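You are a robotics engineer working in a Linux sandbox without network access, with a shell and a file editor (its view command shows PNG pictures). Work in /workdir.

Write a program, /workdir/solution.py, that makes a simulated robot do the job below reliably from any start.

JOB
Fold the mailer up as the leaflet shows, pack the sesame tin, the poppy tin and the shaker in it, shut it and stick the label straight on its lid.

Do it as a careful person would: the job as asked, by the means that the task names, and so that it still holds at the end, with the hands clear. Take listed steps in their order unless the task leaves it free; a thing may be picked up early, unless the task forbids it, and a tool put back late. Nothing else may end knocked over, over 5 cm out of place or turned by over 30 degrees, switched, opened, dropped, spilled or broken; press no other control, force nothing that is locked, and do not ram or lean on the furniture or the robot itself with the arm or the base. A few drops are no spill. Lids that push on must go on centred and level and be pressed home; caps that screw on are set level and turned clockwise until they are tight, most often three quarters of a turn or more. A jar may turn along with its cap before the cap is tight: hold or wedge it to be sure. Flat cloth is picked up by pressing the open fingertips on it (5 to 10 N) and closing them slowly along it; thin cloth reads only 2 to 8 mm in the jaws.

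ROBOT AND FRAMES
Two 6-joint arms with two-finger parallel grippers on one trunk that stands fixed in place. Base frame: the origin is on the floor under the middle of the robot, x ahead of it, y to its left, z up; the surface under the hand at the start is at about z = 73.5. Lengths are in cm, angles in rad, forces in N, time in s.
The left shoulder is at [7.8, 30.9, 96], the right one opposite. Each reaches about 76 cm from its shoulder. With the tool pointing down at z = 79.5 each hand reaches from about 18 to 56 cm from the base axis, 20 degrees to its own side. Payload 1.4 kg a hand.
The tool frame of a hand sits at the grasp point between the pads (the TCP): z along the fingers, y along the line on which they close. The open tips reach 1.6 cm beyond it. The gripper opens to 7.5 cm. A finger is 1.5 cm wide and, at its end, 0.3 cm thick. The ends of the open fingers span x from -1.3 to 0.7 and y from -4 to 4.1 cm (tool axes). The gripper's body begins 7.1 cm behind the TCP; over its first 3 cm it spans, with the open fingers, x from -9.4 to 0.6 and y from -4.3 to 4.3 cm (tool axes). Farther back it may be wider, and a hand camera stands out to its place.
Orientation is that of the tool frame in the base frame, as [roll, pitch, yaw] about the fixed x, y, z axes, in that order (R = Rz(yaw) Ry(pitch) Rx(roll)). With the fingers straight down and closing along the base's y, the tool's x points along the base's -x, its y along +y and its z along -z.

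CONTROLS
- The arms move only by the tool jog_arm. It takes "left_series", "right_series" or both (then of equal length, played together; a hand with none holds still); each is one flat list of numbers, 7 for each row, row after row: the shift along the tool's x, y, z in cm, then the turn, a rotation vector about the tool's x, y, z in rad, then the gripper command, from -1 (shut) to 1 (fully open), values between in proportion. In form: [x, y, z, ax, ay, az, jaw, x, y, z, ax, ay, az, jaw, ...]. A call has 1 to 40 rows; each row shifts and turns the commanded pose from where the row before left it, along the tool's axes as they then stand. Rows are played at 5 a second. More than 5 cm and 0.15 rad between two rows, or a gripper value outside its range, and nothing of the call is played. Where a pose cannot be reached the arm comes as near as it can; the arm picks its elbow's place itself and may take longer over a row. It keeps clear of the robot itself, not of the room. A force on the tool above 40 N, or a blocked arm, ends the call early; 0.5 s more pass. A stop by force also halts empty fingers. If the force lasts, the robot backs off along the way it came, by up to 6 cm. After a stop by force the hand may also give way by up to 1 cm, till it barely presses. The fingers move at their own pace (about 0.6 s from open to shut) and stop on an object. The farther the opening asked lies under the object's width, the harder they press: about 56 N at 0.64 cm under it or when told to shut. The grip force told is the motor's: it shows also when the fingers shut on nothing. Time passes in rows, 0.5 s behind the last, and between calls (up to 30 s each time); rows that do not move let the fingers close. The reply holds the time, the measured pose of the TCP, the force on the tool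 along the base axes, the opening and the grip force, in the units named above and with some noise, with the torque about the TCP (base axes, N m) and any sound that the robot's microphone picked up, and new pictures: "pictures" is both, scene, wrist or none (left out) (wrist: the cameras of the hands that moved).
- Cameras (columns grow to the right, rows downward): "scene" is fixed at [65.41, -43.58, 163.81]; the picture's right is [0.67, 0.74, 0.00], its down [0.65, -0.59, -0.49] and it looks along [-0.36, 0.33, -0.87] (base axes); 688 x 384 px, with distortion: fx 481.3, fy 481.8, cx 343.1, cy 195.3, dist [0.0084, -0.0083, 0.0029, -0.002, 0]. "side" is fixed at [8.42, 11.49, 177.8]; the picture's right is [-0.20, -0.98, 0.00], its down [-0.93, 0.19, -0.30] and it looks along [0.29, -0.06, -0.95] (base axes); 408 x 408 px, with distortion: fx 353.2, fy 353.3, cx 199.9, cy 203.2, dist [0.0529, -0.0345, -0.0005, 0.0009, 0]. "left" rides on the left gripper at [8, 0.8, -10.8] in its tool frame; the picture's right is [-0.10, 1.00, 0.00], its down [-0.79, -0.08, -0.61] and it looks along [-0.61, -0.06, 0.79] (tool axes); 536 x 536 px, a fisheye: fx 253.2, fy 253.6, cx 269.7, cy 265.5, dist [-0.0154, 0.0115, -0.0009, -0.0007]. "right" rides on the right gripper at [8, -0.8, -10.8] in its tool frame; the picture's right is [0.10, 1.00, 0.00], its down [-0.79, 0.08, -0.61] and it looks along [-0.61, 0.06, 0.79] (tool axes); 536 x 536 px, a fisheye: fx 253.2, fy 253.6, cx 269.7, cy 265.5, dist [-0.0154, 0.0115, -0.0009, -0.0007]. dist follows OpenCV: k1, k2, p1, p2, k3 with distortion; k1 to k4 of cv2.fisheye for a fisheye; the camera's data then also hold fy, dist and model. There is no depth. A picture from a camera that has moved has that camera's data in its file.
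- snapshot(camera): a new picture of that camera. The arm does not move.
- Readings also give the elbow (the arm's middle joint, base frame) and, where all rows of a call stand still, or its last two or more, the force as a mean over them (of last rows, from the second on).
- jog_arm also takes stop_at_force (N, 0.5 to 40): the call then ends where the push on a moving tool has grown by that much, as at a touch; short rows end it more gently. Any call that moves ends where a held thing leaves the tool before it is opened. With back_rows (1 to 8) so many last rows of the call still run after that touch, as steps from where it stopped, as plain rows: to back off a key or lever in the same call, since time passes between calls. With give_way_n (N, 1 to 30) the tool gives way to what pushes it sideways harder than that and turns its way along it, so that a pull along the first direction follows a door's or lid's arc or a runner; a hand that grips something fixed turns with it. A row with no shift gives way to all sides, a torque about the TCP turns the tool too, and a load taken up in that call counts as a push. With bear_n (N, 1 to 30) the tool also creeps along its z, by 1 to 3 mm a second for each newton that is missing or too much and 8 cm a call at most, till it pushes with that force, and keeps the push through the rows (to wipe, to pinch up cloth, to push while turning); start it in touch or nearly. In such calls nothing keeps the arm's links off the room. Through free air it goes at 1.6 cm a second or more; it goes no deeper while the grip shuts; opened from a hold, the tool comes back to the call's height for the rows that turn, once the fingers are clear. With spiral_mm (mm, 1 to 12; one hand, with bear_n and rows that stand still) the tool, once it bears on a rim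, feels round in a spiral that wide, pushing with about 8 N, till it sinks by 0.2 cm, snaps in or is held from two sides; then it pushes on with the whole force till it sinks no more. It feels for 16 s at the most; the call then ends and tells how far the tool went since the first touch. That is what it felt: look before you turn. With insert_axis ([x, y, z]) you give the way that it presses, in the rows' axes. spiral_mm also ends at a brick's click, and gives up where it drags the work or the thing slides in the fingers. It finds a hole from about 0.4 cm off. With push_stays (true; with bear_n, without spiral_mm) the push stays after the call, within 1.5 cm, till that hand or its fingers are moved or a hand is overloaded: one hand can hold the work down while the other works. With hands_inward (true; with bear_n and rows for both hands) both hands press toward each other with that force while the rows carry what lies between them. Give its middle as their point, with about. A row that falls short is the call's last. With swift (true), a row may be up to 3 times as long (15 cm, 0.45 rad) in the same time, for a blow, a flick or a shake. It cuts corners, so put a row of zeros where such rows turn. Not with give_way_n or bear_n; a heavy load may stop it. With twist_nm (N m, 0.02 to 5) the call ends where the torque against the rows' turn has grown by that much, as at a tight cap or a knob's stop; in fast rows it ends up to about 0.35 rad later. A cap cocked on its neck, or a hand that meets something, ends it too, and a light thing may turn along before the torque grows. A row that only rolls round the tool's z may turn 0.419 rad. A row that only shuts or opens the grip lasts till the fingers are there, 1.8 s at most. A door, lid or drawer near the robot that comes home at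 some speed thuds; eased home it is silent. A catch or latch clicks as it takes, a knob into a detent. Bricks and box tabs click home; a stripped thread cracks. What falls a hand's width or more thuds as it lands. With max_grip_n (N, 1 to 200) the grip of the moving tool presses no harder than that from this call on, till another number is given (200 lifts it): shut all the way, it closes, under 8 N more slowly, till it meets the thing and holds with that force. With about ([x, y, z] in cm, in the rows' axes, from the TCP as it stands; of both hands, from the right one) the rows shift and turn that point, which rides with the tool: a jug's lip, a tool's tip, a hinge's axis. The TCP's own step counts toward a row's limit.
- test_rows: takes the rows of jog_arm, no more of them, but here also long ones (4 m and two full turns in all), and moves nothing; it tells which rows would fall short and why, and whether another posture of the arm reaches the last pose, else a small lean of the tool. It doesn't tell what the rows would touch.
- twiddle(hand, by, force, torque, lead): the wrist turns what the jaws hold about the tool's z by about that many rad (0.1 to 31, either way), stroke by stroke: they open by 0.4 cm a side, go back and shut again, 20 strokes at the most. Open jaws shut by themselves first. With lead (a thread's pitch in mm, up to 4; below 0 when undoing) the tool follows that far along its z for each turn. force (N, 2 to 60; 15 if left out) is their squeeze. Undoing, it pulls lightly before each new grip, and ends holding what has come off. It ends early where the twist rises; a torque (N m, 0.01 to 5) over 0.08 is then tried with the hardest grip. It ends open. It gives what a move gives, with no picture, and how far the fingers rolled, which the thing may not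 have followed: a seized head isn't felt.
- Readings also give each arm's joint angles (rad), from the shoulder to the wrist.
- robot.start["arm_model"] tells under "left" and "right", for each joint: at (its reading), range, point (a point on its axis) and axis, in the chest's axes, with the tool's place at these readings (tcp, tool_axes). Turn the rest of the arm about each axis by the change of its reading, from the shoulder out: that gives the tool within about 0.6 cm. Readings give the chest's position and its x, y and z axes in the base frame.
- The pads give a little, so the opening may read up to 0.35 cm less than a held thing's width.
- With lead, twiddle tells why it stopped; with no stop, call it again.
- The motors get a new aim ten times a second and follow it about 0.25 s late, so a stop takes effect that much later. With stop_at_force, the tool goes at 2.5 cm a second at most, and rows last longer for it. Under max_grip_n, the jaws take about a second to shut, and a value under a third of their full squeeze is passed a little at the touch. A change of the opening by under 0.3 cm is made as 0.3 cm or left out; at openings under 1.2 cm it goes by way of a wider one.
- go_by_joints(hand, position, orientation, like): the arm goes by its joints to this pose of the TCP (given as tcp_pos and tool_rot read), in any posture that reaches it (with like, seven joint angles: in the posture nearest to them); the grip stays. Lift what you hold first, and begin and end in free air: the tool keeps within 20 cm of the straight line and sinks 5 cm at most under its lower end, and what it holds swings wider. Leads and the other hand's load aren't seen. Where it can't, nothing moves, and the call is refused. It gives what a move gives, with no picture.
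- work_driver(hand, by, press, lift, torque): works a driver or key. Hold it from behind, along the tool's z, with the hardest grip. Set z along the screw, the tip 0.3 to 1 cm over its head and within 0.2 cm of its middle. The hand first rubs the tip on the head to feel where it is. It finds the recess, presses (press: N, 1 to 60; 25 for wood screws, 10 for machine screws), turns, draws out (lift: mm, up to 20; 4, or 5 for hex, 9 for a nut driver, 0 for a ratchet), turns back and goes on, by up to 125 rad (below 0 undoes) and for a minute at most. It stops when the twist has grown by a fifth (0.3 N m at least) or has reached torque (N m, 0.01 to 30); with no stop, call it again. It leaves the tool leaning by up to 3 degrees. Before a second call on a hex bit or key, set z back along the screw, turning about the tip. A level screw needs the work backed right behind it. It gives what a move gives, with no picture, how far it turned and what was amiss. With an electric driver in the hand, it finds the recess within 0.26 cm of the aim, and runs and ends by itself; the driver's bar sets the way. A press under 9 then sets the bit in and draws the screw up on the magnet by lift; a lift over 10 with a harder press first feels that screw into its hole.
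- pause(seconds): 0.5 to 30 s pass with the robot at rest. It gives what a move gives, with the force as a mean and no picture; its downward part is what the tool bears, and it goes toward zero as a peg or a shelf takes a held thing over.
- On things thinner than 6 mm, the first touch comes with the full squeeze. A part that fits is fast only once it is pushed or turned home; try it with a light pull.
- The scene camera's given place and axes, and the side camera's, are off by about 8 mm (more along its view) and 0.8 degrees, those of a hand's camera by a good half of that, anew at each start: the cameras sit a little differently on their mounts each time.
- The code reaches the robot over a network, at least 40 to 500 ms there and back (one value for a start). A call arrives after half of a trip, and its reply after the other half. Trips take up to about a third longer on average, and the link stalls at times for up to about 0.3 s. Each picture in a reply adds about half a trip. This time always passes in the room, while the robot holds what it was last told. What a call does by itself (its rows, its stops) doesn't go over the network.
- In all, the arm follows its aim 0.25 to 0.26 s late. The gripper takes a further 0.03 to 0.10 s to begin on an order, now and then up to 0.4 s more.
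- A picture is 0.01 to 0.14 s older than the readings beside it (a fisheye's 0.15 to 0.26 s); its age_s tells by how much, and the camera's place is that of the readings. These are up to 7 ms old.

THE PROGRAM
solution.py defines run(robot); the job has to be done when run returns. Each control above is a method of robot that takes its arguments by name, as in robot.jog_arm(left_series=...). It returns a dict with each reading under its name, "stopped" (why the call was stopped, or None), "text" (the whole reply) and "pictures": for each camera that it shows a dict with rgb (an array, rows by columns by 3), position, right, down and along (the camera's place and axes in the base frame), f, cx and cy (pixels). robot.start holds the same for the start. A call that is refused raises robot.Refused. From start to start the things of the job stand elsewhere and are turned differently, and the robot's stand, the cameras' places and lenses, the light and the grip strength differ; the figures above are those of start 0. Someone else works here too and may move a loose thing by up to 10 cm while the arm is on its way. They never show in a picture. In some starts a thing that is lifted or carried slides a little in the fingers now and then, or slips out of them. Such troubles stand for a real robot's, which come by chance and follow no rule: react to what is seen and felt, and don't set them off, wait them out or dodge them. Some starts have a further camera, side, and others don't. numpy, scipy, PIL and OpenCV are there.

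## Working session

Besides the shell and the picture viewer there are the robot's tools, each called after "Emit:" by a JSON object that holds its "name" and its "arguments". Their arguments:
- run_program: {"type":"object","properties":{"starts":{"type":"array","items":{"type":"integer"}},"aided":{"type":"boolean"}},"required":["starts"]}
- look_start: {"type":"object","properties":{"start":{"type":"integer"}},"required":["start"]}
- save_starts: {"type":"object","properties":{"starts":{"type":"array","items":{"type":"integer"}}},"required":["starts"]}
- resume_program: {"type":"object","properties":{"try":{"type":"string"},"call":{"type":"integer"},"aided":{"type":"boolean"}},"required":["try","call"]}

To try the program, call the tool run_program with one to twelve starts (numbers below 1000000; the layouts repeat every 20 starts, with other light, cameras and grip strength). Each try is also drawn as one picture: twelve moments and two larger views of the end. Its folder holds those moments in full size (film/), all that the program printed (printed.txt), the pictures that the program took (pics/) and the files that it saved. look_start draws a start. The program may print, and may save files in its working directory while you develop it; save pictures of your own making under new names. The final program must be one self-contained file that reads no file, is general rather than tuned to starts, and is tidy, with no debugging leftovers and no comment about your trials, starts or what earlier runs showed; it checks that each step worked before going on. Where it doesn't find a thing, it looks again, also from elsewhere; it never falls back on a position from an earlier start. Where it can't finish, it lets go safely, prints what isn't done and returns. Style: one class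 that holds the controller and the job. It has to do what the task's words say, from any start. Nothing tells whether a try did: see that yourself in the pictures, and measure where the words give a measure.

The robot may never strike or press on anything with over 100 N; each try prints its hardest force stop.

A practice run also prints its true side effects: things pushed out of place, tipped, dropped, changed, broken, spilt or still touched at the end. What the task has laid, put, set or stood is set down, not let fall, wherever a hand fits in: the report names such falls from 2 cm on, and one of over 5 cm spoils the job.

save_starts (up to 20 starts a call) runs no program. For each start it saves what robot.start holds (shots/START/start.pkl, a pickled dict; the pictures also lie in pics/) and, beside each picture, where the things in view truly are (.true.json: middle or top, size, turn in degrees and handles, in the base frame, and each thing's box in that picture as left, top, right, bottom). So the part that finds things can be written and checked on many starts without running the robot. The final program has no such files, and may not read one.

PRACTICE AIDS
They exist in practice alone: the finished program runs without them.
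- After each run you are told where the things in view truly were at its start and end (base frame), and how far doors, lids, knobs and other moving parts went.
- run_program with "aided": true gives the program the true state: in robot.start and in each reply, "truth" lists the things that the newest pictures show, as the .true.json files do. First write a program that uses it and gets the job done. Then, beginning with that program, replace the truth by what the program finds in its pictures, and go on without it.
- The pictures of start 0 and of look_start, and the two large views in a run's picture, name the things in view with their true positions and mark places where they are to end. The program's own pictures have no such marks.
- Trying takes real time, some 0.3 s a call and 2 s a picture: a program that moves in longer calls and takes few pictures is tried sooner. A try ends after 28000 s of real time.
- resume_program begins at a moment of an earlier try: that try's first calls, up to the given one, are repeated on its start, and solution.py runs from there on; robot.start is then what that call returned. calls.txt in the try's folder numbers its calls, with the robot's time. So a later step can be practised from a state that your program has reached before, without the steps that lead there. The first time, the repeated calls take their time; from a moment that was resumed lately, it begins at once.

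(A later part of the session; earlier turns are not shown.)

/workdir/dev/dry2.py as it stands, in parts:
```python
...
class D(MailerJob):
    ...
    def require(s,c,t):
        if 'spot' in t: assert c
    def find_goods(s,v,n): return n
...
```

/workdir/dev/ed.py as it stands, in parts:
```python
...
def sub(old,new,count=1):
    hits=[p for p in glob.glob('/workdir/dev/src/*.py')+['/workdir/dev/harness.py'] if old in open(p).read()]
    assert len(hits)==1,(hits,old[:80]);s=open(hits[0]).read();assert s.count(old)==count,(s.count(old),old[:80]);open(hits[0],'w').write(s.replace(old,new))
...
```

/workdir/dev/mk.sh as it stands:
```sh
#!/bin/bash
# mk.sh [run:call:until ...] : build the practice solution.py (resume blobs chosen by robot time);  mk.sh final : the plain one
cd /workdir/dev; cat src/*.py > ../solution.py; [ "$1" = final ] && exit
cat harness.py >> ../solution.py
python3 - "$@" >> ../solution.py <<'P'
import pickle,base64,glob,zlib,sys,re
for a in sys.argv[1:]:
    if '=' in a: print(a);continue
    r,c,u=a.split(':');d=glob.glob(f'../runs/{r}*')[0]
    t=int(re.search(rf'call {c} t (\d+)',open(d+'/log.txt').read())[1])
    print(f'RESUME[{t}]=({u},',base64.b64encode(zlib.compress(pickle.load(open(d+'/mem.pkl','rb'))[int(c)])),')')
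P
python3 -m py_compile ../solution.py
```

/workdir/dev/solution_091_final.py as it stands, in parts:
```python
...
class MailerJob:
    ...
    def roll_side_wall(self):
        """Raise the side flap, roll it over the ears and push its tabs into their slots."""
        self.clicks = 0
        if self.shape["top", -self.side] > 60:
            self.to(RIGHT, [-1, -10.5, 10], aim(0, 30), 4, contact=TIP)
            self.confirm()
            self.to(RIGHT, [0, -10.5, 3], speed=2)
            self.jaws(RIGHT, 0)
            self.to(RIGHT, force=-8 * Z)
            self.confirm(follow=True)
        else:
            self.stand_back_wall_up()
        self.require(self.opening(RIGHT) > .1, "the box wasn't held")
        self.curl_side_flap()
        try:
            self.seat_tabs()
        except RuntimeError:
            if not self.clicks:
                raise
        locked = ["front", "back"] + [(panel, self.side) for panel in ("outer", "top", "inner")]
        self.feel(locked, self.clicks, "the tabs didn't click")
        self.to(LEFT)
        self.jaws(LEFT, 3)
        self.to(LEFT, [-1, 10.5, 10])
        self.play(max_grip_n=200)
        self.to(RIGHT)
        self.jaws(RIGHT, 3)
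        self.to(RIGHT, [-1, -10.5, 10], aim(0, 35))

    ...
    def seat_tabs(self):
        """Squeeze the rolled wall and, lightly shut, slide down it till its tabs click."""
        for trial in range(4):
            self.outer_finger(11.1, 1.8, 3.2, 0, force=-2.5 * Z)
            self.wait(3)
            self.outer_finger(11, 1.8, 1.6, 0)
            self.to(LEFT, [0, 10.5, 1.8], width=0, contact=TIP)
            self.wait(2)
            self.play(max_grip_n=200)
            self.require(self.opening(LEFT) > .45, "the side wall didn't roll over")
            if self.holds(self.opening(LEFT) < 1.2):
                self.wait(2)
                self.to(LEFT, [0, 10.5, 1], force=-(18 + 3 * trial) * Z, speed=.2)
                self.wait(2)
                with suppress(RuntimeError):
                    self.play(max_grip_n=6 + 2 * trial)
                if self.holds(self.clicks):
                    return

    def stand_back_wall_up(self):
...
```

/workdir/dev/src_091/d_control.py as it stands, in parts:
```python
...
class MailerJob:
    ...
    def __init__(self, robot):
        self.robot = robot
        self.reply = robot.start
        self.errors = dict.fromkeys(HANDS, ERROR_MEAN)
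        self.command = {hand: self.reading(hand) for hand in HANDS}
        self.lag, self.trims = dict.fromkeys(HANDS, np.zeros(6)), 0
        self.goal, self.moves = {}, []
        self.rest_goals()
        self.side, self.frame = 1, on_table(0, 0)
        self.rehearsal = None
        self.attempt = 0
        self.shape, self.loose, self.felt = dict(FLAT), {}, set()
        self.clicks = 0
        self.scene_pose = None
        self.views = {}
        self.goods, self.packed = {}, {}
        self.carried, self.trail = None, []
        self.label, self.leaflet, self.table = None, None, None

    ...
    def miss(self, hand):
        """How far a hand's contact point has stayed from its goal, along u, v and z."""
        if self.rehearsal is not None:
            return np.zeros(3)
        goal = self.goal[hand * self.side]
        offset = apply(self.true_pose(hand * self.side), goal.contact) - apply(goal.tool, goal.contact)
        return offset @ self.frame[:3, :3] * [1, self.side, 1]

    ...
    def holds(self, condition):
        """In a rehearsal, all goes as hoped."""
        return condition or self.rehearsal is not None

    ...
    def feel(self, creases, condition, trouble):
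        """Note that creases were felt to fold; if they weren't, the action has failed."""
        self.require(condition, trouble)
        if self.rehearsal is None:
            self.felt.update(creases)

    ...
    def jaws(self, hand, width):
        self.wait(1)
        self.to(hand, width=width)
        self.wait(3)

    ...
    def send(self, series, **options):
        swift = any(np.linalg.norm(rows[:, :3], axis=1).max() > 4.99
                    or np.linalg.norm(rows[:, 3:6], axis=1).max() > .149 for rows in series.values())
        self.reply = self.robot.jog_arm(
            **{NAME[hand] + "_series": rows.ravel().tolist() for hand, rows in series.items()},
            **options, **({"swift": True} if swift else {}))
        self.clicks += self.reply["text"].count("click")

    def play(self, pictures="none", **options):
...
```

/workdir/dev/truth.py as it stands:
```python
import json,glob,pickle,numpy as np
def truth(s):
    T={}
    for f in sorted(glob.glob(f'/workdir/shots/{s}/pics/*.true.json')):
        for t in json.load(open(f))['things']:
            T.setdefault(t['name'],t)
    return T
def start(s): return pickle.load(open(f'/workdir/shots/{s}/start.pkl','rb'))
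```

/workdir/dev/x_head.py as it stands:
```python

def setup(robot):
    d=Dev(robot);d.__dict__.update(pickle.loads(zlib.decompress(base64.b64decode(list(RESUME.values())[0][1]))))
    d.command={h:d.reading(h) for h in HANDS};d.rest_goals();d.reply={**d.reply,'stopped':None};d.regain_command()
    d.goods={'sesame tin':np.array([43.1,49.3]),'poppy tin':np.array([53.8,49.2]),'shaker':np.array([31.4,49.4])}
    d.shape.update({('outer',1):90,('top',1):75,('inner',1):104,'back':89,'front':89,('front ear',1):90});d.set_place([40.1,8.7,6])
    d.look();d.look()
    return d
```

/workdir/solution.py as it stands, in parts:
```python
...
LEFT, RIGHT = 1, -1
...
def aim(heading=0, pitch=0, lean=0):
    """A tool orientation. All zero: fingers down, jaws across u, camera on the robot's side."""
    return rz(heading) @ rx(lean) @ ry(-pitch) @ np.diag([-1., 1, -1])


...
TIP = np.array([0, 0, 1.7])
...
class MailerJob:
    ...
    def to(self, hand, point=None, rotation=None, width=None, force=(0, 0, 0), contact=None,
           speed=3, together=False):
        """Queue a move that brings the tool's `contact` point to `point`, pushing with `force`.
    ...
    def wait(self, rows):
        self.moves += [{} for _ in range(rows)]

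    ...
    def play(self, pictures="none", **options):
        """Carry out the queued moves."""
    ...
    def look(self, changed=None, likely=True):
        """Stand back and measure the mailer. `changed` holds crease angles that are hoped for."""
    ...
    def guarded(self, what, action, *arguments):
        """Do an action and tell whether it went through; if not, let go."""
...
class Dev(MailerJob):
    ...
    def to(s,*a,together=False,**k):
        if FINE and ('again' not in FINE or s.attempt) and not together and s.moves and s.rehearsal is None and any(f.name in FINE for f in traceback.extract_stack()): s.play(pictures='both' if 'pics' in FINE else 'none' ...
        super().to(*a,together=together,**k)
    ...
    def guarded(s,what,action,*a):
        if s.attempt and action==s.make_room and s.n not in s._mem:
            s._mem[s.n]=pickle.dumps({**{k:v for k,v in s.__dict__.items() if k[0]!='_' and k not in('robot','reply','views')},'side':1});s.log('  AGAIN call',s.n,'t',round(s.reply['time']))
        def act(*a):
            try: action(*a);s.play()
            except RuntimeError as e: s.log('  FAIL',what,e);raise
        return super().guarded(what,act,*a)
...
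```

Emit:
{"name": "resume_program", "arguments": {"try": "091_start1000", "call": 170, "aided": true}}

```text
start 1000: the program ran to its end; ended at 857 s after 25 calls; force stops 0; side effects: none; picture: runs/093_start1000/film.png
truly, at the start (base frame, cm): mailer middle [27.8, -11.0, 73.6], turned -102.0 degrees; sesame tin middle [54.9, 8.4, 74.7], turned 28.0 degrees; mailer inside top [28.2, -11.1, 73.8], turned -102.0 degrees; poppy tin middle [47.6, 31.8, 74.7], turned 169.0 degrees; shaker middle [45.6, 5.2, 75.2], turned -57.0 degrees; label middle [36.1, -40.3, 81.0], turned -63.0 degrees; mailer right back ear middle [33.4, -25.5, 73.6], turned to 0.0 degrees (shut 90.0, open 0.0); mailer back wall middle [36.2, -12.8, 73.6], turned to -0.0 degrees (shut 90.0, open 0.0); mailer right outer wall middle [25.0, -24.5, 73.6], turned to 0.0 degrees (shut 90.0, open 0.0); mailer right lid wing middle [42.1, -26.1, 73.6], turned to 0.0 degrees (shut 90.0, open 0.0); mailer lid middle [44.4, -14.5, 73.6], turned to -0.0 degrees (shut 90.0, open 0.0); mailer right wall top middle [24.3, -27.7, 73.6], turned to 0.0 degrees (shut 90.0, open 0.0); mailer right inner wall middle [23.7, -30.8, 73.6], turned to 0.0 degrees (shut 90.0, open 0.0); label feeder middle [39.5, -38.6, 77.2], turned -63.0 degrees; mailer right front ear middle [16.9, -22.0, 73.6], turned to -0.0 degrees (shut 90.0, open 0.0); mailer front wall middle [19.5, -9.3, 73.6], turned to 0.0 degrees (shut 90.0, open 0.0)
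truly, at the end (base frame, cm): mailer middle [40.1, 8.8, 73.6], turned -84.0 degrees; sesame tin middle [43.1, 49.3, 74.7], turned 80.0 degrees; mailer inside top [40.5, 8.8, 73.8], turned -84.0 degrees; poppy tin middle [53.8, 49.2, 74.7], turned -172.0 degrees; shaker middle [31.4, 49.4, 75.2], turned 13.0 degrees; label middle [36.1, -40.3, 81.0], turned -63.0 degrees; mailer left lid wing middle [44.4, 21.2, 85.0], turned to -0.9 degrees (shut 90.0, open 0.0); mailer right inner wall middle [42.3, -10.7, 76.8], turned to -0.0 degrees (shut 90.0, open 0.0); mailer right lid wing middle [47.0, -2.4, 85.0], turned to 0.1 degrees (shut 90.0, open 0.0); mailer left wall top middle [39.0, 19.2, 79.5], turned to 78.6 degrees (shut 90.0, open 0.0); mailer right wall top middle [42.0, -7.8, 75.7], turned to 0.4 degrees (shut 90.0, open 0.0); mailer right front ear middle [38.0, -1.6, 76.5], turned to 100.5 degrees (shut 90.0, open 0.0); mailer left outer wall middle [38.9, 19.5, 76.6], turned to 89.6 degrees (shut 90.0, open 0.0); mailer left front ear middle [35.7, 18.8, 76.5], turned to 89.5 degrees (shut 90.0, open 0.0); mailer right outer wall middle [41.7, -4.7, 74.6], turned to 19.6 degrees (shut 90.0, open 0.0); mailer left inner wall middle [39.0, 18.8, 76.7], turned to 100.5 degrees (shut 90.0, open 0.0)
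truly, parts that move: mailer right back ear turns from 90 (shut) to 0 (open) degrees: 0 at the start, 0 to 92.4 on the way, 90.9 at the end; mailer back wall turns from 90 (shut) to 0 (open) degrees: -0 at the start, -0 to 92.4 on the way, 90.8 at the end; mailer right outer wall turns from 90 (shut) to 0 (open) degrees: 0 at the start, 0 to 22 on the way, 19.6 at the end; mailer right lid wing turns from 90 (shut) to 0 (open) degrees: 0 at the start, 0 to 0.2 on the way, 0.1 at the end; mailer lid turns from 90 (shut) to 0 (open) degrees: -0 at the start, -0.9 to 0.3 on the way, -0.6 at the end; mailer right wall top turns from 90 (shut) to 0 (open) degrees: 0 at the start, 0 to 0.7 on the way, 0.4 at the end; mailer right inner wall turns from 90 (shut) to 0 (open) degrees: 0 at the start, 0 to 0 on the way, -0 at the end; mailer right front ear turns from 90 (shut) to 0 (open) degrees: -0 at the start, -48.1 to 172.1 on the way, 100.5 at the end
```

```bash
cd /workdir/dev; V=1 W=190 ./sh.py 093
```

```text
#### 093_start1000
78 regain_command !! stopped in row 2 (left hand): the force on the tool changed by as much as was asked; the commanded pose now li [-.2, -.3, .5] l[-3.1 25 17.2]e[0 0 .1] LFE=90 LIW=104 LOW
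79 act l[-1 20.2 14]e[-.1 0 0] r[-5.5 -19.8 13.8]e[-.4 -.2 -.2] | SEE 449 .97 [40.1 8.5 5.5] err [0 -.2 -.5] BW=83/41?
80 act l[-1.1 20.1 14]e[-.1 -.1 0] r[-5.1 -19.8 13.9]e[-.2 -.2 -.1] | SEE 455 .96 [40.2 8.5 5.6] err [.1 -.2 -.4] | PLACE [40.2 8.5 5.6] .0 [6.7 1.4 9 7.6 9 9 9 9 9 9 9 9]
81 confirm l[-1.1 20.2 14]e[-.1 0 0] r[2.7 -10.4 9.5]e[.1 .1 -.2]w4.0 BW=82 | SEE 345 .88 [40 8.7 5.9] err [-.1 0 -.1]
82 confirm l[-1.1 20.2 14]e[-.1 0 0] r[3.6 -10.2 2.7]e[.3 .3 .3]w0.2 BW=91 M=(40.1,9,6,0) | SEE 245 .79 [40 9 6.7] err [-.1 0 .7] BW=91/91
83 to l[-.4 11.3 2.5]e[-.4 .2 -.1]w3.5 M=(39.9,8.8,7,0)
84 to l[-.9 11.4 1.1]e[-.9 .3 -.7]w3.2
85 to l[-.4 11.1 1.6]e[-.4 .1 -.2]w1.6
86 seat_tabs l[-.3 10.4 1.6]e[-.3 -.1 -.2]w0.8 LIW=106
87 to l[-.3 10.4 1.6]e[-.3 -.1 -.2]w0.8 r[3.5 -10.9 2.7]e[.3 .2 .3]w0.2
88 seat_tabs l[-.6 10.5 .7]e[-.6 0 -.3]w0.9 LIW=103 LWT=77
89 to l[-.3 11.4 1.4]e[-.3 .3 -.4]w3.2
90 to l[-.2 11.2 1.5]e[-.2 .2 -.3]w2.3
91 seat_tabs l[-.2 10.5 1.5]e[-.2 0 -.3]w0.8
92 to l[-.2 10.5 1.5]e[-.2 0 -.3]w0.8 r[3.5 -10.9 2.7]e[.3 .2 .3]w0.2
93 seat_tabs l[-.6 10.6 .7]e[-.6 .1 -.3]w0.9
94 to l[-.5 11.8 1.4]e[-.5 .7 -.4]w3.2
95 to l[-.2 11.1 1.7]e[-.2 .1 -.1]w1.6
96 seat_tabs l[-.1 10.5 1.8]e[-.1 0 0]w0.8 LIW=101 LWT=79
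97 to l[-.1 10.5 1.8]e[-.1 0 0]w0.8 r[3.5 -10.9 2.7]e[.3 .2 .3]w0.2
98 seat_tabs !! left hand SHORT: row 15 (row 15: the arm would meet the robot's body; short by .8 cm and .017 rad) heard: click, click l[-.4 10.6 .7]e[-.4 .1 -.3]w0.9
99 regain_command !! stopped in row 2 (left hand): the force on the tool changed by as much as was asked; the commanded pose now li [.8, -1.3, .5] l[.9 10.2 1.4]e[.9 -.3 .4]w0.9 M=(40.4,8.7,
100 roll_side_wall l[-1.8 11.2 9.6]e[-.8 .7 -.4]w3.0 M=(40.1,8.8,6,0)
101 act r[-1.3 -10.4 9.8]e[-.3 .1 -.2]w3.0
102 act l[-1.2 20.6 13.6]e[-.6 .4 -.4] r[-5.3 -19.2 13.9]e[.1 .3 -.1] | SEE 440 .96 [40.3 8.8 6.1] err [.2 0 .1]
```

```bash
cd /workdir/dev; cat > x2.py <<'P'
def press_top(self):
    for push in (6,12,18):
        self.to(LEFT, [0, 10.3, 8], aim(0, 30), 0, contact=TIP)
        self.wait(2)
        self.to(LEFT, [0, 10.3, 6.5], speed=.5)
        self.play()
        self.to(LEFT, [0, 10.3, 6.3], force=-push * Z, speed=.3)
        self.wait(2)
        self.play(pictures='both')
        self.to(LEFT, [0, 10.3, 8], speed=1)
        self.play()
def run(robot):
    d=setup(robot)
    d.side=1
    d.guarded('press',press_top,d);d.side=1;d.look()
P
./mk.sh 092_start1000:77:11; cat x_head.py x2.py >> ../solution.py; python -m py_compile ../solution.py
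```

```text
(no output)
```

Emit:
{"name": "resume_program", "arguments": {"try": "091_start1000", "call": 170, "aided": true}}

```text
start 1000: the program ran to its end; ended at 821 s after 13 calls; force stops 0; side effects: none; picture: runs/094_start1000/film.png
truly, at the start (base frame, cm): mailer middle [27.8, -11.0, 73.6], turned -102.0 degrees; sesame tin middle [54.9, 8.4, 74.7], turned 28.0 degrees; mailer inside top [28.2, -11.1, 73.8], turned -102.0 degrees; poppy tin middle [47.6, 31.8, 74.7], turned 169.0 degrees; shaker middle [45.6, 5.2, 75.2], turned -57.0 degrees; label middle [36.1, -40.3, 81.0], turned -63.0 degrees; mailer right back ear middle [33.4, -25.5, 73.6], turned to 0.0 degrees (shut 90.0, open 0.0); mailer back wall middle [36.2, -12.8, 73.6], turned to -0.0 degrees (shut 90.0, open 0.0); mailer right outer wall middle [25.0, -24.5, 73.6], turned to 0.0 degrees (shut 90.0, open 0.0); mailer right lid wing middle [42.1, -26.1, 73.6], turned to 0.0 degrees (shut 90.0, open 0.0); mailer lid middle [44.4, -14.5, 73.6], turned to -0.0 degrees (shut 90.0, open 0.0); mailer right wall top middle [24.3, -27.7, 73.6], turned to 0.0 degrees (shut 90.0, open 0.0); mailer right inner wall middle [23.7, -30.8, 73.6], turned to 0.0 degrees (shut 90.0, open 0.0); label feeder middle [39.5, -38.6, 77.2], turned -63.0 degrees; mailer right front ear middle [16.9, -22.0, 73.6], turned to -0.0 degrees (shut 90.0, open 0.0); mailer front wall middle [19.5, -9.3, 73.6], turned to 0.0 degrees (shut 90.0, open 0.0)
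truly, at the end (base frame, cm): mailer middle [40.0, 8.8, 73.6], turned -84.0 degrees; sesame tin middle [43.1, 49.3, 74.7], turned 80.0 degrees; mailer inside top [40.4, 8.8, 73.8], turned -84.0 degrees; poppy tin middle [53.8, 49.2, 74.7], turned -172.0 degrees; shaker middle [31.4, 49.4, 75.2], turned 13.0 degrees; label middle [36.1, -40.3, 81.0], turned -63.0 degrees; mailer left lid wing middle [45.2, 21.2, 85.0], turned to -1.0 degrees (shut 90.0, open 0.0); mailer left wall top middle [38.9, 19.2, 79.4], turned to 92.7 degrees (shut 90.0, open 0.0); mailer right inner wall middle [42.2, -10.7, 76.8], turned to -0.0 degrees (shut 90.0, open 0.0); mailer right wall top middle [41.8, -7.8, 75.7], turned to 0.4 degrees (shut 90.0, open 0.0); mailer right lid wing middle [47.7, -2.3, 85.0], turned to 0.1 degrees (shut 90.0, open 0.0); mailer left outer wall middle [38.8, 19.6, 76.6], turned to 89.5 degrees (shut 90.0, open 0.0); mailer left inner wall middle [38.9, 18.9, 76.6], turned to 86.5 degrees (shut 90.0, open 0.0); mailer right front ear middle [37.9, -1.5, 76.5], turned to 100.6 degrees (shut 90.0, open 0.0); mailer left back ear middle [42.2, 19.6, 76.6], turned to 89.5 degrees (shut 90.0, open 0.0); mailer right outer wall middle [41.5, -4.7, 74.6], turned to 19.6 degrees (shut 90.0, open 0.0)
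truly, parts that move: mailer right back ear turns from 90 (shut) to 0 (open) degrees: 0 at the start, 0 to 0 on the way, 0 at the end; mailer back wall turns from 90 (shut) to 0 (open) degrees: -0 at the start, -0 to 86.3 on the way, 86.3 at the end; mailer right outer wall turns from 90 (shut) to 0 (open) degrees: 0 at the start, 0 to 19.6 on the way, 19.6 at the end; mailer right lid wing turns from 90 (shut) to 0 (open) degrees: 0 at the start, 0 to 0.1 on the way, 0.1 at the end; mailer lid turns from 90 (shut) to 0 (open) degrees: -0 at the start, -0.6 to -0 on the way, -0.6 at the end; mailer right wall top turns from 90 (shut) to 0 (open) degrees: 0 at the start, 0 to 0.4 on the way, 0.4 at the end; mailer right inner wall turns from 90 (shut) to 0 (open) degrees: 0 at the start, 0 to 0 on the way, -0 at the end; mailer right front ear turns from 90 (shut) to 0 (open) degrees: -0 at the start, -0 to 100.7 on the way, 100.6 at the end
```

```bash
cd /workdir/dev; V=1 W=190 ./sh.py 094
```

```text
#### 094_start1000
78 regain_command !! stopped in row 2 (left hand): the force on the tool changed by as much as was asked; the commanded pose now li [-1.2, -.3, .9] l[-3.1 24.9 17.3]e[.1 0 .1] LIW=104 LOW=90
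79 act l[-1.1 20.3 14]e[-.2 .1 0] r[-5.5 -19.8 13.8]e[-.4 -.3 -.2] | SEE 456 .96 [40.1 8.6 5.6] err [0 -.1 -.4] BW=83/41?
80 act l[-1.1 20.3 14]e[-.1 .2 0] r[-5.1 -19.8 14]e[-.2 -.2 0] | SEE 448 .96 [40.1 8.5 5.5] err [0 -.2 -.5]
81 press_top l[0 10.4 6.7]e[0 .1 .2]w0.0 BW=82
82 press_top l[.1 10.5 6.6]e[.1 .2 .3]w0.0 LFE=90 LIW=102 LWT=77
83 press_top l[.2 10.4 7.9]e[.2 .1 -.1]w0.0
84 press_top l[0 10.5 6.6]e[0 .2 .1]w0.0
85 press_top !! heard: click, click l[0 10.3 6.5]e[0 0 .2]w0.0 LIW=99 LWT=80
86 press_top l[.2 10.1 8]e[.2 -.2 0]w0.0 BW=86
87 press_top l[-.1 10.3 6.5]e[-.1 0 0]w0.0
88 press_top l[-.2 10.4 6]e[-.2 .1 -.3]w0.0 LIW=86 LWT=94
89 press_top l[.4 10 8.1]e[.4 -.3 .1]w0.0
90 act l[-.9 20.1 14]e[.2 -.1 0] r[-4.9 -19.7 14.1]e[0 -.1 .1] | SEE 451 .96 [40.1 8.8 6.2] err [.1 0 .2]
```

```bash
cd /workdir/dev
cat ed.py | head -30; W=200 ./sh.py 092:1020 5; sed -n 283,337p src/e_job.py
```

```text
import glob
def sub(old,new,count=1):
    hits=[p for p in glob.glob('/workdir/dev/src/*.py')+['/workdir/dev/harness.py'] if old in open(p).read()]
    assert len(hits)==1,(hits,old[:80]);s=open(hits[0]).read();assert s.count(old)==count,(s.count(old),old[:80]);open(hits[0],'w').write(s.replace(old,new))
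def redef(name,new):
    """replace a function or method"""
    import re
    for p in glob.glob('/workdir/dev/src/*.py'):
        s=open(p).read();m=re.search(r'^( *)def '+name+r'\(',s,re.M)
        if m:
            e=re.search(r'\n\n+ {0,%d}\S'%len(m[1]),s[m.start():]);end=m.start()+e.start() if e else len(s.rstrip())
            open(p,'w').write(s[:m.start()]+new.strip('\n')+s[end:] if new.strip() else s[:m.start()]+s[end:].lstrip('\n'));return
    raise KeyError(name)
#### 092_start1020
== 5 crease the front wall call 55 t 250 417 | P[34 3 -12]
56 confirm | S317 .87 [-.1 0 .5]
57 act M=(34.4,3.4,-9,0) | S496 .98 [0 0 .2] | P[34.4 3.4 -8.8]
58 confirm BW=43 FW=54 | S404 .95 [0 .1 .1]
59 confirm re[.4 .9 .9]w0.3 FW=80 M=(34.8,4.1,-9,4) | S311 .85 [.4 .2 .8]
60 confirm rw0.3 FW=139 LFE=-5 M=(35.1,4.2,-8,0) RFE=-5 | S308 .96 [.1 .1 .3]
61 crease_front rw0.3 LFE=-7 M=(35.4,4,-8,0) RFE=-7
62 crease_front FW=141 M=(36.2,3.9,-10,0)
63 crease_front le[-1.7 1.4 -1.6]w0.0 FW=126 LFE=0 M=(37.4,4,-15,0) RFE=-1
64 crease_front FW=83 M=(39.3,3.2,-20,23)
FAIL crease the front wall the front wall wasn't pressed down
65 let_go
66 act | S500 .95 [-.1 0 .4] BW=20/42? FW=130/83 tilt=21/? L=-3/0? LFE=-5/0 RFE=-16/-1
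AGAIN call 66 t 301 | P[34 3 -12]
67 confirm | S339 .78 [-.2 .1 .7]
68 hold_front rw0.2 FW=88 M=(39.4,3.2,-20,2)
69 act M=(34.3,3.1,-12,0) | S540 .95 [-.1 0 -.3] | P[34.2 3.1 -12.3]
70 confirm FW=83 | S389 .81 [-.1 .1 -.3]
71 confirm FW=77 M=(34,3.2,-13,0) | S313 .8 [-.1 .1 .3]
FAIL crease the front wall the front wall was missed
72 let_go le[.2 .1 .5] M=(33.5,3.4,-12,0)
73 act | S476 .96 [0 0 -.1] FW=73/77? LFE=-4/0 RFE=-2/-1
AGAIN call 73 t 341 | P[33.5 3.4 -12.1]
74 confirm FW=72 | S372 .92 [0 .1 -.2]
75 confirm rw0.2 FW=84 M=(33.4,3.4,-12,1) | S319 .91 [.1 .1 -.1]
76 confirm re[-.7 -.3 -.1]w0.2 FW=139 LFE=-5 M=(33.5,3.2,-11,0) RFE=-5 | S299 .94 [0 .1 0]
77 crease_front le[.5 .1 .1]w0.0 rw0.2 M=(34,3.1,-12,0)
78 crease_front FW=143 LFE=-17 RFE=-17
79 crease_front le[1 .1 .5]w0.0 FW=153 LFE=-43 M=(34.7,3,-13,0) RFE=-43
80 crease_front FW=90 LFE=-20 M=(34.9,3,-13,0) RFE=-20
81 act | S498 .97 [.1 0 0] LFE=-16/-20 RFE=-18/-20
    def crease_front(self):
        """One hand rolls the front wall down onto the base and the other presses it nearly flat."""
        crease, grip = np.array([-DEPTH, 0, CARD / 2]), aim(90, 35)

        def bend(angle, radius=3.6, v=2.5, **options):
            self.to(RIGHT, crease + ry(angle) @ [-radius, v, 0], ry(angle - 90) @ grip,
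                    contact=TIP, **options)

        def press(angle, push=0, slant=0, gap=0):
            self.to(LEFT, crease + ry(angle) @ [-4.3, 9, -.35 - gap], aim(-25, 14, -13), 0,
                    force=-push * ry(-slant) @ Z, contact=TIP, speed=2)

        def follow(angle):
            # The blank slides along a little with the hand.
            self.shape["front"] = angle
            self.set_place(self.place() + self.frame[:3, 0])
            self.confirm(follow=True)

        over = crease + [-4.6 * cos(self.shape["front"]), 2.5, 9]
        self.to(RIGHT, over - 4 * Y, grip, 5, contact=TIP)
        self.confirm()
        self.to(RIGHT, over - 6.2 * Z, speed=2)
        self.wait(1)
        bend(85, width=0)
        self.wait(3)
        follow(83)
        self.require(self.opening(RIGHT) > .1, "the front wall was missed")
        for angle in (90, 110, 125, 139):
            bend(angle, force=-angle / 14 * Z)
        follow(138)
        press(135, gap=5)
        press(135, gap=1)
        press(135)
        press(137, 14, 18)
        self.to(RIGHT, force=-2 * Z, together=True)
        self.play()
        press(145, 18, 10)
        self.to(RIGHT, width=2.5, together=True)
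        self.play()
        clear = 8 + np.clip(self.miss(LEFT)[0], 0, 2)
        bend(137, clear, speed=1.5)
        bend(130, clear + 1.5, -1)
        self.to(RIGHT, [-2, -8, 12], aim(90, 25))
        press(160, 22, 3)
        self.wait(15)
        self.play()
        ahead, _, above = self.miss(LEFT)
        press(135, 8, 10)
        press(115, 4, 20)
        press(95, gap=.5)
        press(85, gap=2)
        self.to(LEFT, [-8, 15, 10], aim(-45, 15))
        self.play()
        self.feel(["front"], abs(ahead) < 3 and -1.3 < above < .9, "the front wall wasn't pressed down")
```

```bash
cd /workdir/dev; grep -h "click" ../runs/08[248]*/log.txt | awk '{print $2}' | sort | uniq -c; cat > p.py <<'P'
from ed import *
sub('''        self.clicks = 0
        self.scene_pose = None''','''        self.clicked = set()
        self.scene_pose = None''')
sub('''        self.clicks += self.reply["text"].count("click")
''','''        if "click" in self.reply["text"]:
            self.clicked.add(self.side)
''')
sub('''        self.clicks = 0
        if self.shape["top", -self.side] > 60:''','''        if self.shape["top", -self.side] > 60:''')
sub('''            self.seat_tabs()
        except RuntimeError:
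            if not self.clicks:
                raise''','''            self.seat_tabs()
            self.press_wall_top()
        except RuntimeError:
            if self.side not in self.clicked:
                raise''')
sub('''self.feel(locked, self.clicks, "the tabs didn't click")''','''self.feel(locked, self.side in self.clicked, "the tabs didn't click")''')
sub('''                if self.holds(self.clicks):
                    return
''','''                if self.holds(self.side in self.clicked):
                    return

    def press_wall_top(self):
        """Let go of the rolled wall and press its top level, which drives the tabs right home."""
        v = 10.35 + np.clip(self.miss(LEFT)[1], -.6, .6)
        self.to(LEFT)
        self.jaws(LEFT, 3)
        self.to(LEFT, [0, v, 8])
        self.jaws(LEFT, 0)
        self.to(LEFT, [0, v, 6.5], speed=.5)
        self.to(LEFT, [0, v, 6.3], force=-(17 + self.attempt) * Z, speed=.3)
        self.wait(2)
        self.to(LEFT, [0, v, 8], speed=1)
        self.play(max_grip_n=200)
''')
P
python p.py; grep -n "clicks" src/*.py harness.py; sed -n 450,464p src/d_control.py; sed -i "s/if 'spot' in t/if t and 'spot' in t/" dry2.py; sed -n 15,30p dry2.py | cut -c1-220; grep -n "== 9" ../runs/092_start1020/log.txt
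```

```text
     56 seat_tabs

    def rehearse(self, action, *arguments):
        """Go through an action in thought; give the hands' goals and the card's outlines."""
        saved = dict(self.goal), dict(self.reached), self.moves, dict(self.shape), self.frame, self.side
        script = self.rehearsal = SimpleNamespace(rows=[{}], card=[], frame=self.frame)
        self.moves = []
        self.stand_back()
        self.reached, self.moves, self.frame = dict(self.goal), [], script.frame
        action(*arguments)
        self.play()
        self.goal, self.reached, self.moves, self.shape, self.frame, self.side = saved
        self.rehearsal = None
        return script

    def note_card(self, motion=np.eye(4)):
    def take_rows(s,stride=1):
        rows=super().take_rows(stride)
        if s.rehearsal is None and rows: s.rows+=[{**s.reached,**r} for r in rows];s.card.append(rim_points(s.shape))
        return rows
    def measure2(s): pass
    def photograph(s): s.play();s.views={1:0,-1:0}
    def holds(s,c): return True
    def require(s,c,t):
        if t and 'spot' in t: assert c
    def find_goods(s,v,n): return n
    def find_feeder(s,v): return True
    def measure(s,spread,guesses=({},)): return SimpleNamespace(shape={**s.shape,**guesses[0]},points=999,share=1)
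    def label_is_on(s): return True
    def trim_command(s): pass
    def set_aside(s,n,w=None): super().set_aside(n,w);s.notes.append(n[:3]+str(s.goods[n]))
    def carry(s,p):
165:== 9 roll the left side wall call 96 t 467 889
```

```bash
cd /workdir/dev; ./mk.sh; tail -5 dry2.py | cut -c1-250; (time timeout 280 python dry2.py 0 1 11) 2>&1 | cut -c1-260 | tail -14
```

```text
    print(n,f'calls {d.n} t {d.t:.0f} cpu {time.time()-t0:.0f}',('\n  ' if verbose else ' | ').join(['']+out),flush=True)
LIM=float(os.environ.get('LIM',1))
if __name__=='__main__':
    from multiprocessing import Pool
    A=[int(x) for x in sys.argv[1:]] or range(20);Pool(2).starmap(one,[(n,len(A)<3) for n in A],1)
0 calls 156 t 620 cpu 55  | find things cF:1.0 | clear table cF:1.0 | fold left back ear cF:1.0 | crease front wall HH:0.3 | stick label on rF:0.4
1 calls 161 t 638 cpu 74  | raise walls rT:0.8 cL:0.8 | crease front wall HH:0.3 | stick label on rF:0.4
11 calls 165 t 654 cpu 74  | crease front wall HH:0.3 | stick label on rF:0.4

real	2m9.488s
user	3m21.656s
sys	0m0.152s
```

Emit:
{"name": "run_program", "arguments": {"starts": [212,213,214,215,216,217,218,219,220,223,230,231], "aided": true}}

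```text
start 212: the program ran to its end; ended at 801 s after 162 calls; force stops 0; side effects: none; picture: runs/095_start212/film.png
truly, at the start (base frame, cm): mailer middle [32.6, -5.9, 73.6], turned -124.0 degrees; sesame tin middle [39.4, 32.4, 74.7], turned -75.0 degrees; mailer inside top [33.0, -6.1, 73.8], turned -124.0 degrees; poppy tin middle [51.8, 33.0, 74.7], turned 64.0 degrees; shaker middle [50.0, 16.5, 75.2], turned 139.0 degrees; label middle [50.9, -33.4, 81.0], turned -121.0 degrees; mailer front wall middle [25.5, -1.1, 73.6], turned to 0.0 degrees (shut 90.0, open 0.0); mailer right front ear middle [18.5, -12.0, 73.6], turned to -0.0 degrees (shut 90.0, open 0.0); mailer right outer wall middle [25.0, -17.3, 73.6], turned to 0.0 degrees (shut 90.0, open 0.0); mailer right wall top middle [23.3, -20.0, 73.6], turned to 0.0 degrees (shut 90.0, open 0.0); mailer right inner wall middle [21.5, -22.7, 73.6], turned to 0.0 degrees (shut 90.0, open 0.0); mailer right back ear middle [32.5, -21.3, 73.6], turned to 0.0 degrees (shut 90.0, open 0.0); mailer back wall middle [39.8, -10.6, 73.6], turned to -0.0 degrees (shut 90.0, open 0.0); mailer left front ear middle [32.8, 9.6, 73.6], turned to -0.0 degrees (shut 90.0, open 0.0); mailer left outer wall middle [40.3, 5.6, 73.6], turned to 0.0 degrees (shut 90.0, open 0.0); mailer right lid wing middle [40.3, -25.1, 73.6], turned to 0.0 degrees (shut 90.0, open 0.0)
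truly, at the end (base frame, cm): mailer middle [44.0, 5.5, 73.6], turned -64.0 degrees; sesame tin middle [48.2, 0.5, 75.0], turned -145.0 degrees; mailer inside top [44.4, 5.7, 73.8], turned -64.0 degrees; poppy tin middle [45.1, 6.5, 75.0], turned -4.0 degrees; shaker middle [41.9, 11.3, 75.5], turned 70.0 degrees; label middle [45.0, 3.4, 79.4], turned -64.0 degrees; mailer left wall top middle [39.4, 15.0, 79.5], turned to 87.9 degrees (shut 90.0, open 0.0); mailer left back ear middle [42.2, 16.3, 76.4], turned to 89.5 degrees (shut 90.0, open 0.0); mailer left outer wall middle [39.2, 15.3, 76.6], turned to 89.5 degrees (shut 90.0, open 0.0); mailer right front ear middle [45.8, -5.3, 76.4], turned to 89.8 degrees (shut 90.0, open 0.0); mailer right wall top middle [48.7, -3.9, 79.5], turned to 85.3 degrees (shut 90.0, open 0.0); mailer left inner wall middle [39.6, 14.6, 76.6], turned to 91.4 degrees (shut 90.0, open 0.0); mailer left lid wing middle [40.0, 13.8, 77.1], turned to 103.1 degrees (shut 90.0, open 0.0); mailer left front ear middle [36.5, 13.5, 76.4], turned to 89.6 degrees (shut 90.0, open 0.0); mailer right outer wall middle [48.9, -4.2, 76.6], turned to 89.5 degrees (shut 90.0, open 0.0); mailer right lid wing middle [48.3, -2.9, 77.1], turned to 96.9 degrees (shut 90.0, open 0.0)
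truly, parts that move: mailer front wall turns from 90 (shut) to 0 (open) degrees: 0 at the start, 0 to 152.7 on the way, 89.3 at the end; mailer right front ear turns from 90 (shut) to 0 (open) degrees: -0 at the start, -41.8 to 172.1 on the way, 89.8 at the end; mailer right outer wall turns from 90 (shut) to 0 (open) degrees: 0 at the start, 0 to 90.1 on the way, 89.5 at the end; mailer right wall top turns from 90 (shut) to 0 (open) degrees: 0 at the start, 0 to 92.7 on the way, 85.3 at the end; mailer right inner wall turns from 90 (shut) to 0 (open) degrees: 0 at the start, 0 to 111.9 on the way, 94 at the end; mailer right back ear turns from 90 (shut) to 0 (open) degrees: 0 at the start, 0 to 91.6 on the way, 89.5 at the end; mailer back wall turns from 90 (shut) to 0 (open) degrees: -0 at the start, -0 to 91.3 on the way, 91.1 at the end; mailer left front ear turns from 90 (shut) to 0 (open) degrees: -0 at the start, -41.8 to 172.1 on the way, 89.6 at the end

start 213: the program ran to its end; ended at 795 s after 164 calls; force stops 0; side effects: none; picture: runs/095_start213/film.png
truly, at the start (base frame, cm): mailer middle [30.4, 0.2, 73.6], turned -112.0 degrees; sesame tin middle [33.9, 27.6, 74.7], turned -176.0 degrees; mailer inside top [30.8, 0.1, 73.8], turned -112.0 degrees; poppy tin middle [48.3, 28.4, 74.7], turned 33.0 degrees; shaker middle [49.1, 38.8, 75.2], turned -1.0 degrees; label middle [31.3, -30.9, 81.0], turned -106.0 degrees; mailer left inner wall middle [38.1, 18.9, 73.6], turned to 0.0 degrees (shut 90.0, open 0.0); mailer left wall top middle [36.9, 16.0, 73.6], turned to 0.0 degrees (shut 90.0, open 0.0); mailer left front ear middle [27.6, 15.4, 73.6], turned to -0.0 degrees (shut 90.0, open 0.0); mailer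 left outer wall middle [35.6, 13.0, 73.6], turned to 0.0 degrees (shut 90.0, open 0.0); mailer front wall middle [22.5, 3.5, 73.6], turned to 0.0 degrees (shut 90.0, open 0.0); mailer right outer wall middle [25.2, -12.5, 73.6], turned to 0.0 degrees (shut 90.0, open 0.0); mailer right front ear middle [17.7, -8.6, 73.6], turned to -0.0 degrees (shut 90.0, open 0.0); mailer back wall middle [38.3, -3.0, 73.6], turned to -0.0 degrees (shut 90.0, open 0.0); mailer right wall top middle [24.0, -15.5, 73.6], turned to 0.0 degrees (shut 90.0, open 0.0); mailer left back ear middle [43.1, 9.0, 73.6], turned to 0.0 degrees (shut 90.0, open 0.0)
truly, at the end (base frame, cm): mailer middle [44.4, 5.2, 73.6], turned -63.0 degrees; sesame tin middle [48.3, 0.2, 75.0], turned 147.0 degrees; mailer inside top [44.7, 5.4, 73.8], turned -63.0 degrees; label middle [45.4, 3.3, 79.4], turned -62.0 degrees; mailer left wall top middle [39.6, 14.6, 79.5], turned to 89.9 degrees (shut 90.0, open 0.0); mailer left back ear middle [42.4, 16.0, 76.4], turned to 89.5 degrees (shut 90.0, open 0.0); mailer left outer wall middle [39.5, 14.9, 76.6], turned to 89.5 degrees (shut 90.0, open 0.0); mailer right wall top middle [49.2, -4.2, 79.5], turned to 83.8 degrees (shut 90.0, open 0.0); mailer right front ear middle [46.3, -5.6, 76.4], turned to 89.9 degrees (shut 90.0, open 0.0); mailer left inner wall middle [39.8, 14.2, 76.6], turned to 89.4 degrees (shut 90.0, open 0.0); mailer left lid wing middle [40.3, 13.4, 77.1], turned to 103.2 degrees (shut 90.0, open 0.0); mailer left front ear middle [36.8, 13.1, 76.4], turned to 90.0 degrees (shut 90.0, open 0.0); mailer right outer wall middle [49.3, -4.5, 76.6], turned to 89.6 degrees (shut 90.0, open 0.0); mailer right inner wall middle [49.0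, -3.8, 76.7], turned to 95.4 degrees (shut 90.0, open 0.0); mailer front wall middle [39.3, 2.6, 76.5], turned to 89.3 degrees (shut 90.0, open 0.0); mailer tuck flap middle [39.6, 2.8, 76.4], turned to 88.2 degrees (shut 90.0, open 0.0)
truly, parts that move: mailer left inner wall turns from 90 (shut) to 0 (open) degrees: 0 at the start, 0 to 106.6 on the way, 89.4 at the end; mailer left wall top turns from 90 (shut) to 0 (open) degrees: 0 at the start, 0 to 92.8 on the way, 89.9 at the end; mailer left front ear turns from 90 (shut) to 0 (open) degrees: -0 at the start, -39.7 to 172.1 on the way, 90 at the end; mailer left outer wall turns from 90 (shut) to 0 (open) degrees: 0 at the start, 0 to 90.4 on the way, 89.5 at the end; mailer front wall turns from 90 (shut) to 0 (open) degrees: 0 at the start, 0 to 152.1 on the way, 89.3 at the end; mailer right outer wall turns from 90 (shut) to 0 (open) degrees: 0 at the start, 0 to 90.4 on the way, 89.6 at the end; mailer right front ear turns from 90 (shut) to 0 (open) degrees: -0 at the start, -39.7 to 172.1 on the way, 89.9 at the end; mailer back wall turns from 90 (shut) to 0 (open) degrees: -0 at the start, -0 to 92.4 on the way, 91.1 at the end
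While trying to stick the label on: a pose was out of reach

start 214: the program ran to its end; ended at 845 s after 163 calls; force stops 0; side effects: none; picture: runs/095_start214/film.png
truly, at the start (base frame, cm): mailer middle [24.1, 1.3, 73.6], turned -102.0 degrees; sesame tin middle [39.5, 25.3, 74.7], turned -103.0 degrees; mailer inside top [24.5, 1.2, 73.8], turned -102.0 degrees; poppy tin middle [42.7, 34.9, 74.7], turned 168.0 degrees; shaker middle [55.3, 33.0, 75.2], turned -76.0 degrees; label middle [36.8, -28.6, 81.0], turned -123.0 degrees; mailer back wall middle [32.5, -0.5, 73.6], turned to -0.0 degrees (shut 90.0, open 0.0); mailer right back ear middle [29.7, -13.2, 73.6], turned to 0.0 degrees (shut 90.0, open 0.0); mailer right outer wall middle [21.3, -12.2, 73.6], turned to 0.0 degrees (shut 90.0, open 0.0); mailer right wall top middle [20.6, -15.4, 73.6], turned to 0.0 degrees (shut 90.0, open 0.0); mailer lid middle [40.7, -2.2, 73.6], turned to -0.0 degrees (shut 90.0, open 0.0); mailer right lid wing middle [38.4, -13.8, 73.6], turned to 0.0 degrees (shut 90.0, open 0.0); mailer front wall middle [15.7, 3.0, 73.6], turned to -0.0 degrees (shut 90.0, open 0.0); mailer right front ear middle [13.2, -9.7, 73.6], turned to -0.0 degrees (shut 90.0, open 0.0); mailer right inner wall middle [20.0, -18.5, 73.6], turned to 0.0 degrees (shut 90.0, open 0.0); mailer left back ear middle [35.0, 12.3, 73.6], turned to 0.0 degrees (shut 90.0, open 0.0)
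truly, at the end (base frame, cm): mailer middle [44.8, 5.2, 73.6], turned -63.0 degrees; sesame tin middle [48.4, 0.4, 75.0], turned -159.0 degrees; mailer inside top [45.2, 5.3, 73.8], turned -63.0 degrees; poppy tin middle [45.6, 6.1, 75.0], turned 98.0 degrees; shaker middle [42.5, 10.7, 75.5], turned -144.0 degrees; label middle [45.9, 3.0, 79.4], turned -63.0 degrees; mailer left wall top middle [40.0, 14.5, 79.5], turned to 88.7 degrees (shut 90.0, open 0.0); mailer left back ear middle [42.8, 15.9, 76.4], turned to 89.5 degrees (shut 90.0, open 0.0); mailer left outer wall middle [39.8, 14.8, 76.6], turned to 89.5 degrees (shut 90.0, open 0.0); mailer left inner wall middle [40.2, 14.2, 76.6], turned to 90.6 degrees (shut 90.0, open 0.0); mailer right front ear middle [46.8, -5.6, 76.4], turned to 89.6 degrees (shut 90.0, open 0.0); mailer left lid wing middle [40.6, 13.4, 77.1], turned to 103.2 degrees (shut 90.0, open 0.0); mailer right wall top middle [49.7, -4.2, 79.5], turned to 86.6 degrees (shut 90.0, open 0.0); mailer left front ear middle [37.2, 13.0, 76.4], turned to 89.6 degrees (shut 90.0, open 0.0); mailer right outer wall middle [49.8, -4.5, 76.6], turned to 89.5 degrees (shut 90.0, open 0.0); mailer right inner wall middle [49.5, -3.8, 76.6], turned to 92.7 degrees (shut 90.0, open 0.0)
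truly, parts that move: mailer back wall turns from 90 (shut) to 0 (open) degrees: -0 at the start, -0 to 92.4 on the way, 91 at the end; mailer right back ear turns from 90 (shut) to 0 (open) degrees: 0 at the start, 0 to 91.2 on the way, 89.5 at the end; mailer right outer wall turns from 90 (shut) to 0 (open) degrees: 0 at the start, 0 to 89.8 on the way, 89.5 at the end; mailer right wall top turns from 90 (shut) to 0 (open) degrees: 0 at the start, 0 to 87 on the way, 86.6 at the end; mailer lid turns from 90 (shut) to 0 (open) degrees: -0 at the start, -0.7 to 91.4 on the way, 91.4 at the end; mailer right lid wing turns from 90 (shut) to 0 (open) degrees: 0 at the start, 0 to 172 on the way, 100.5 at the end; mailer front wall turns from 90 (shut) to 0 (open) degrees: -0 at the start, -0 to 155.7 on the way, 89.3 at the end; mailer right front ear turns from 90 (shut) to 0 (open) degrees: -0 at the start, -51.6 to 172.1 on the way, 89.6 at the end

start 215: the program ran to its end; ended at 1024 s after 184 calls; force stops 0; side effects: none; picture: runs/095_start215/film.png
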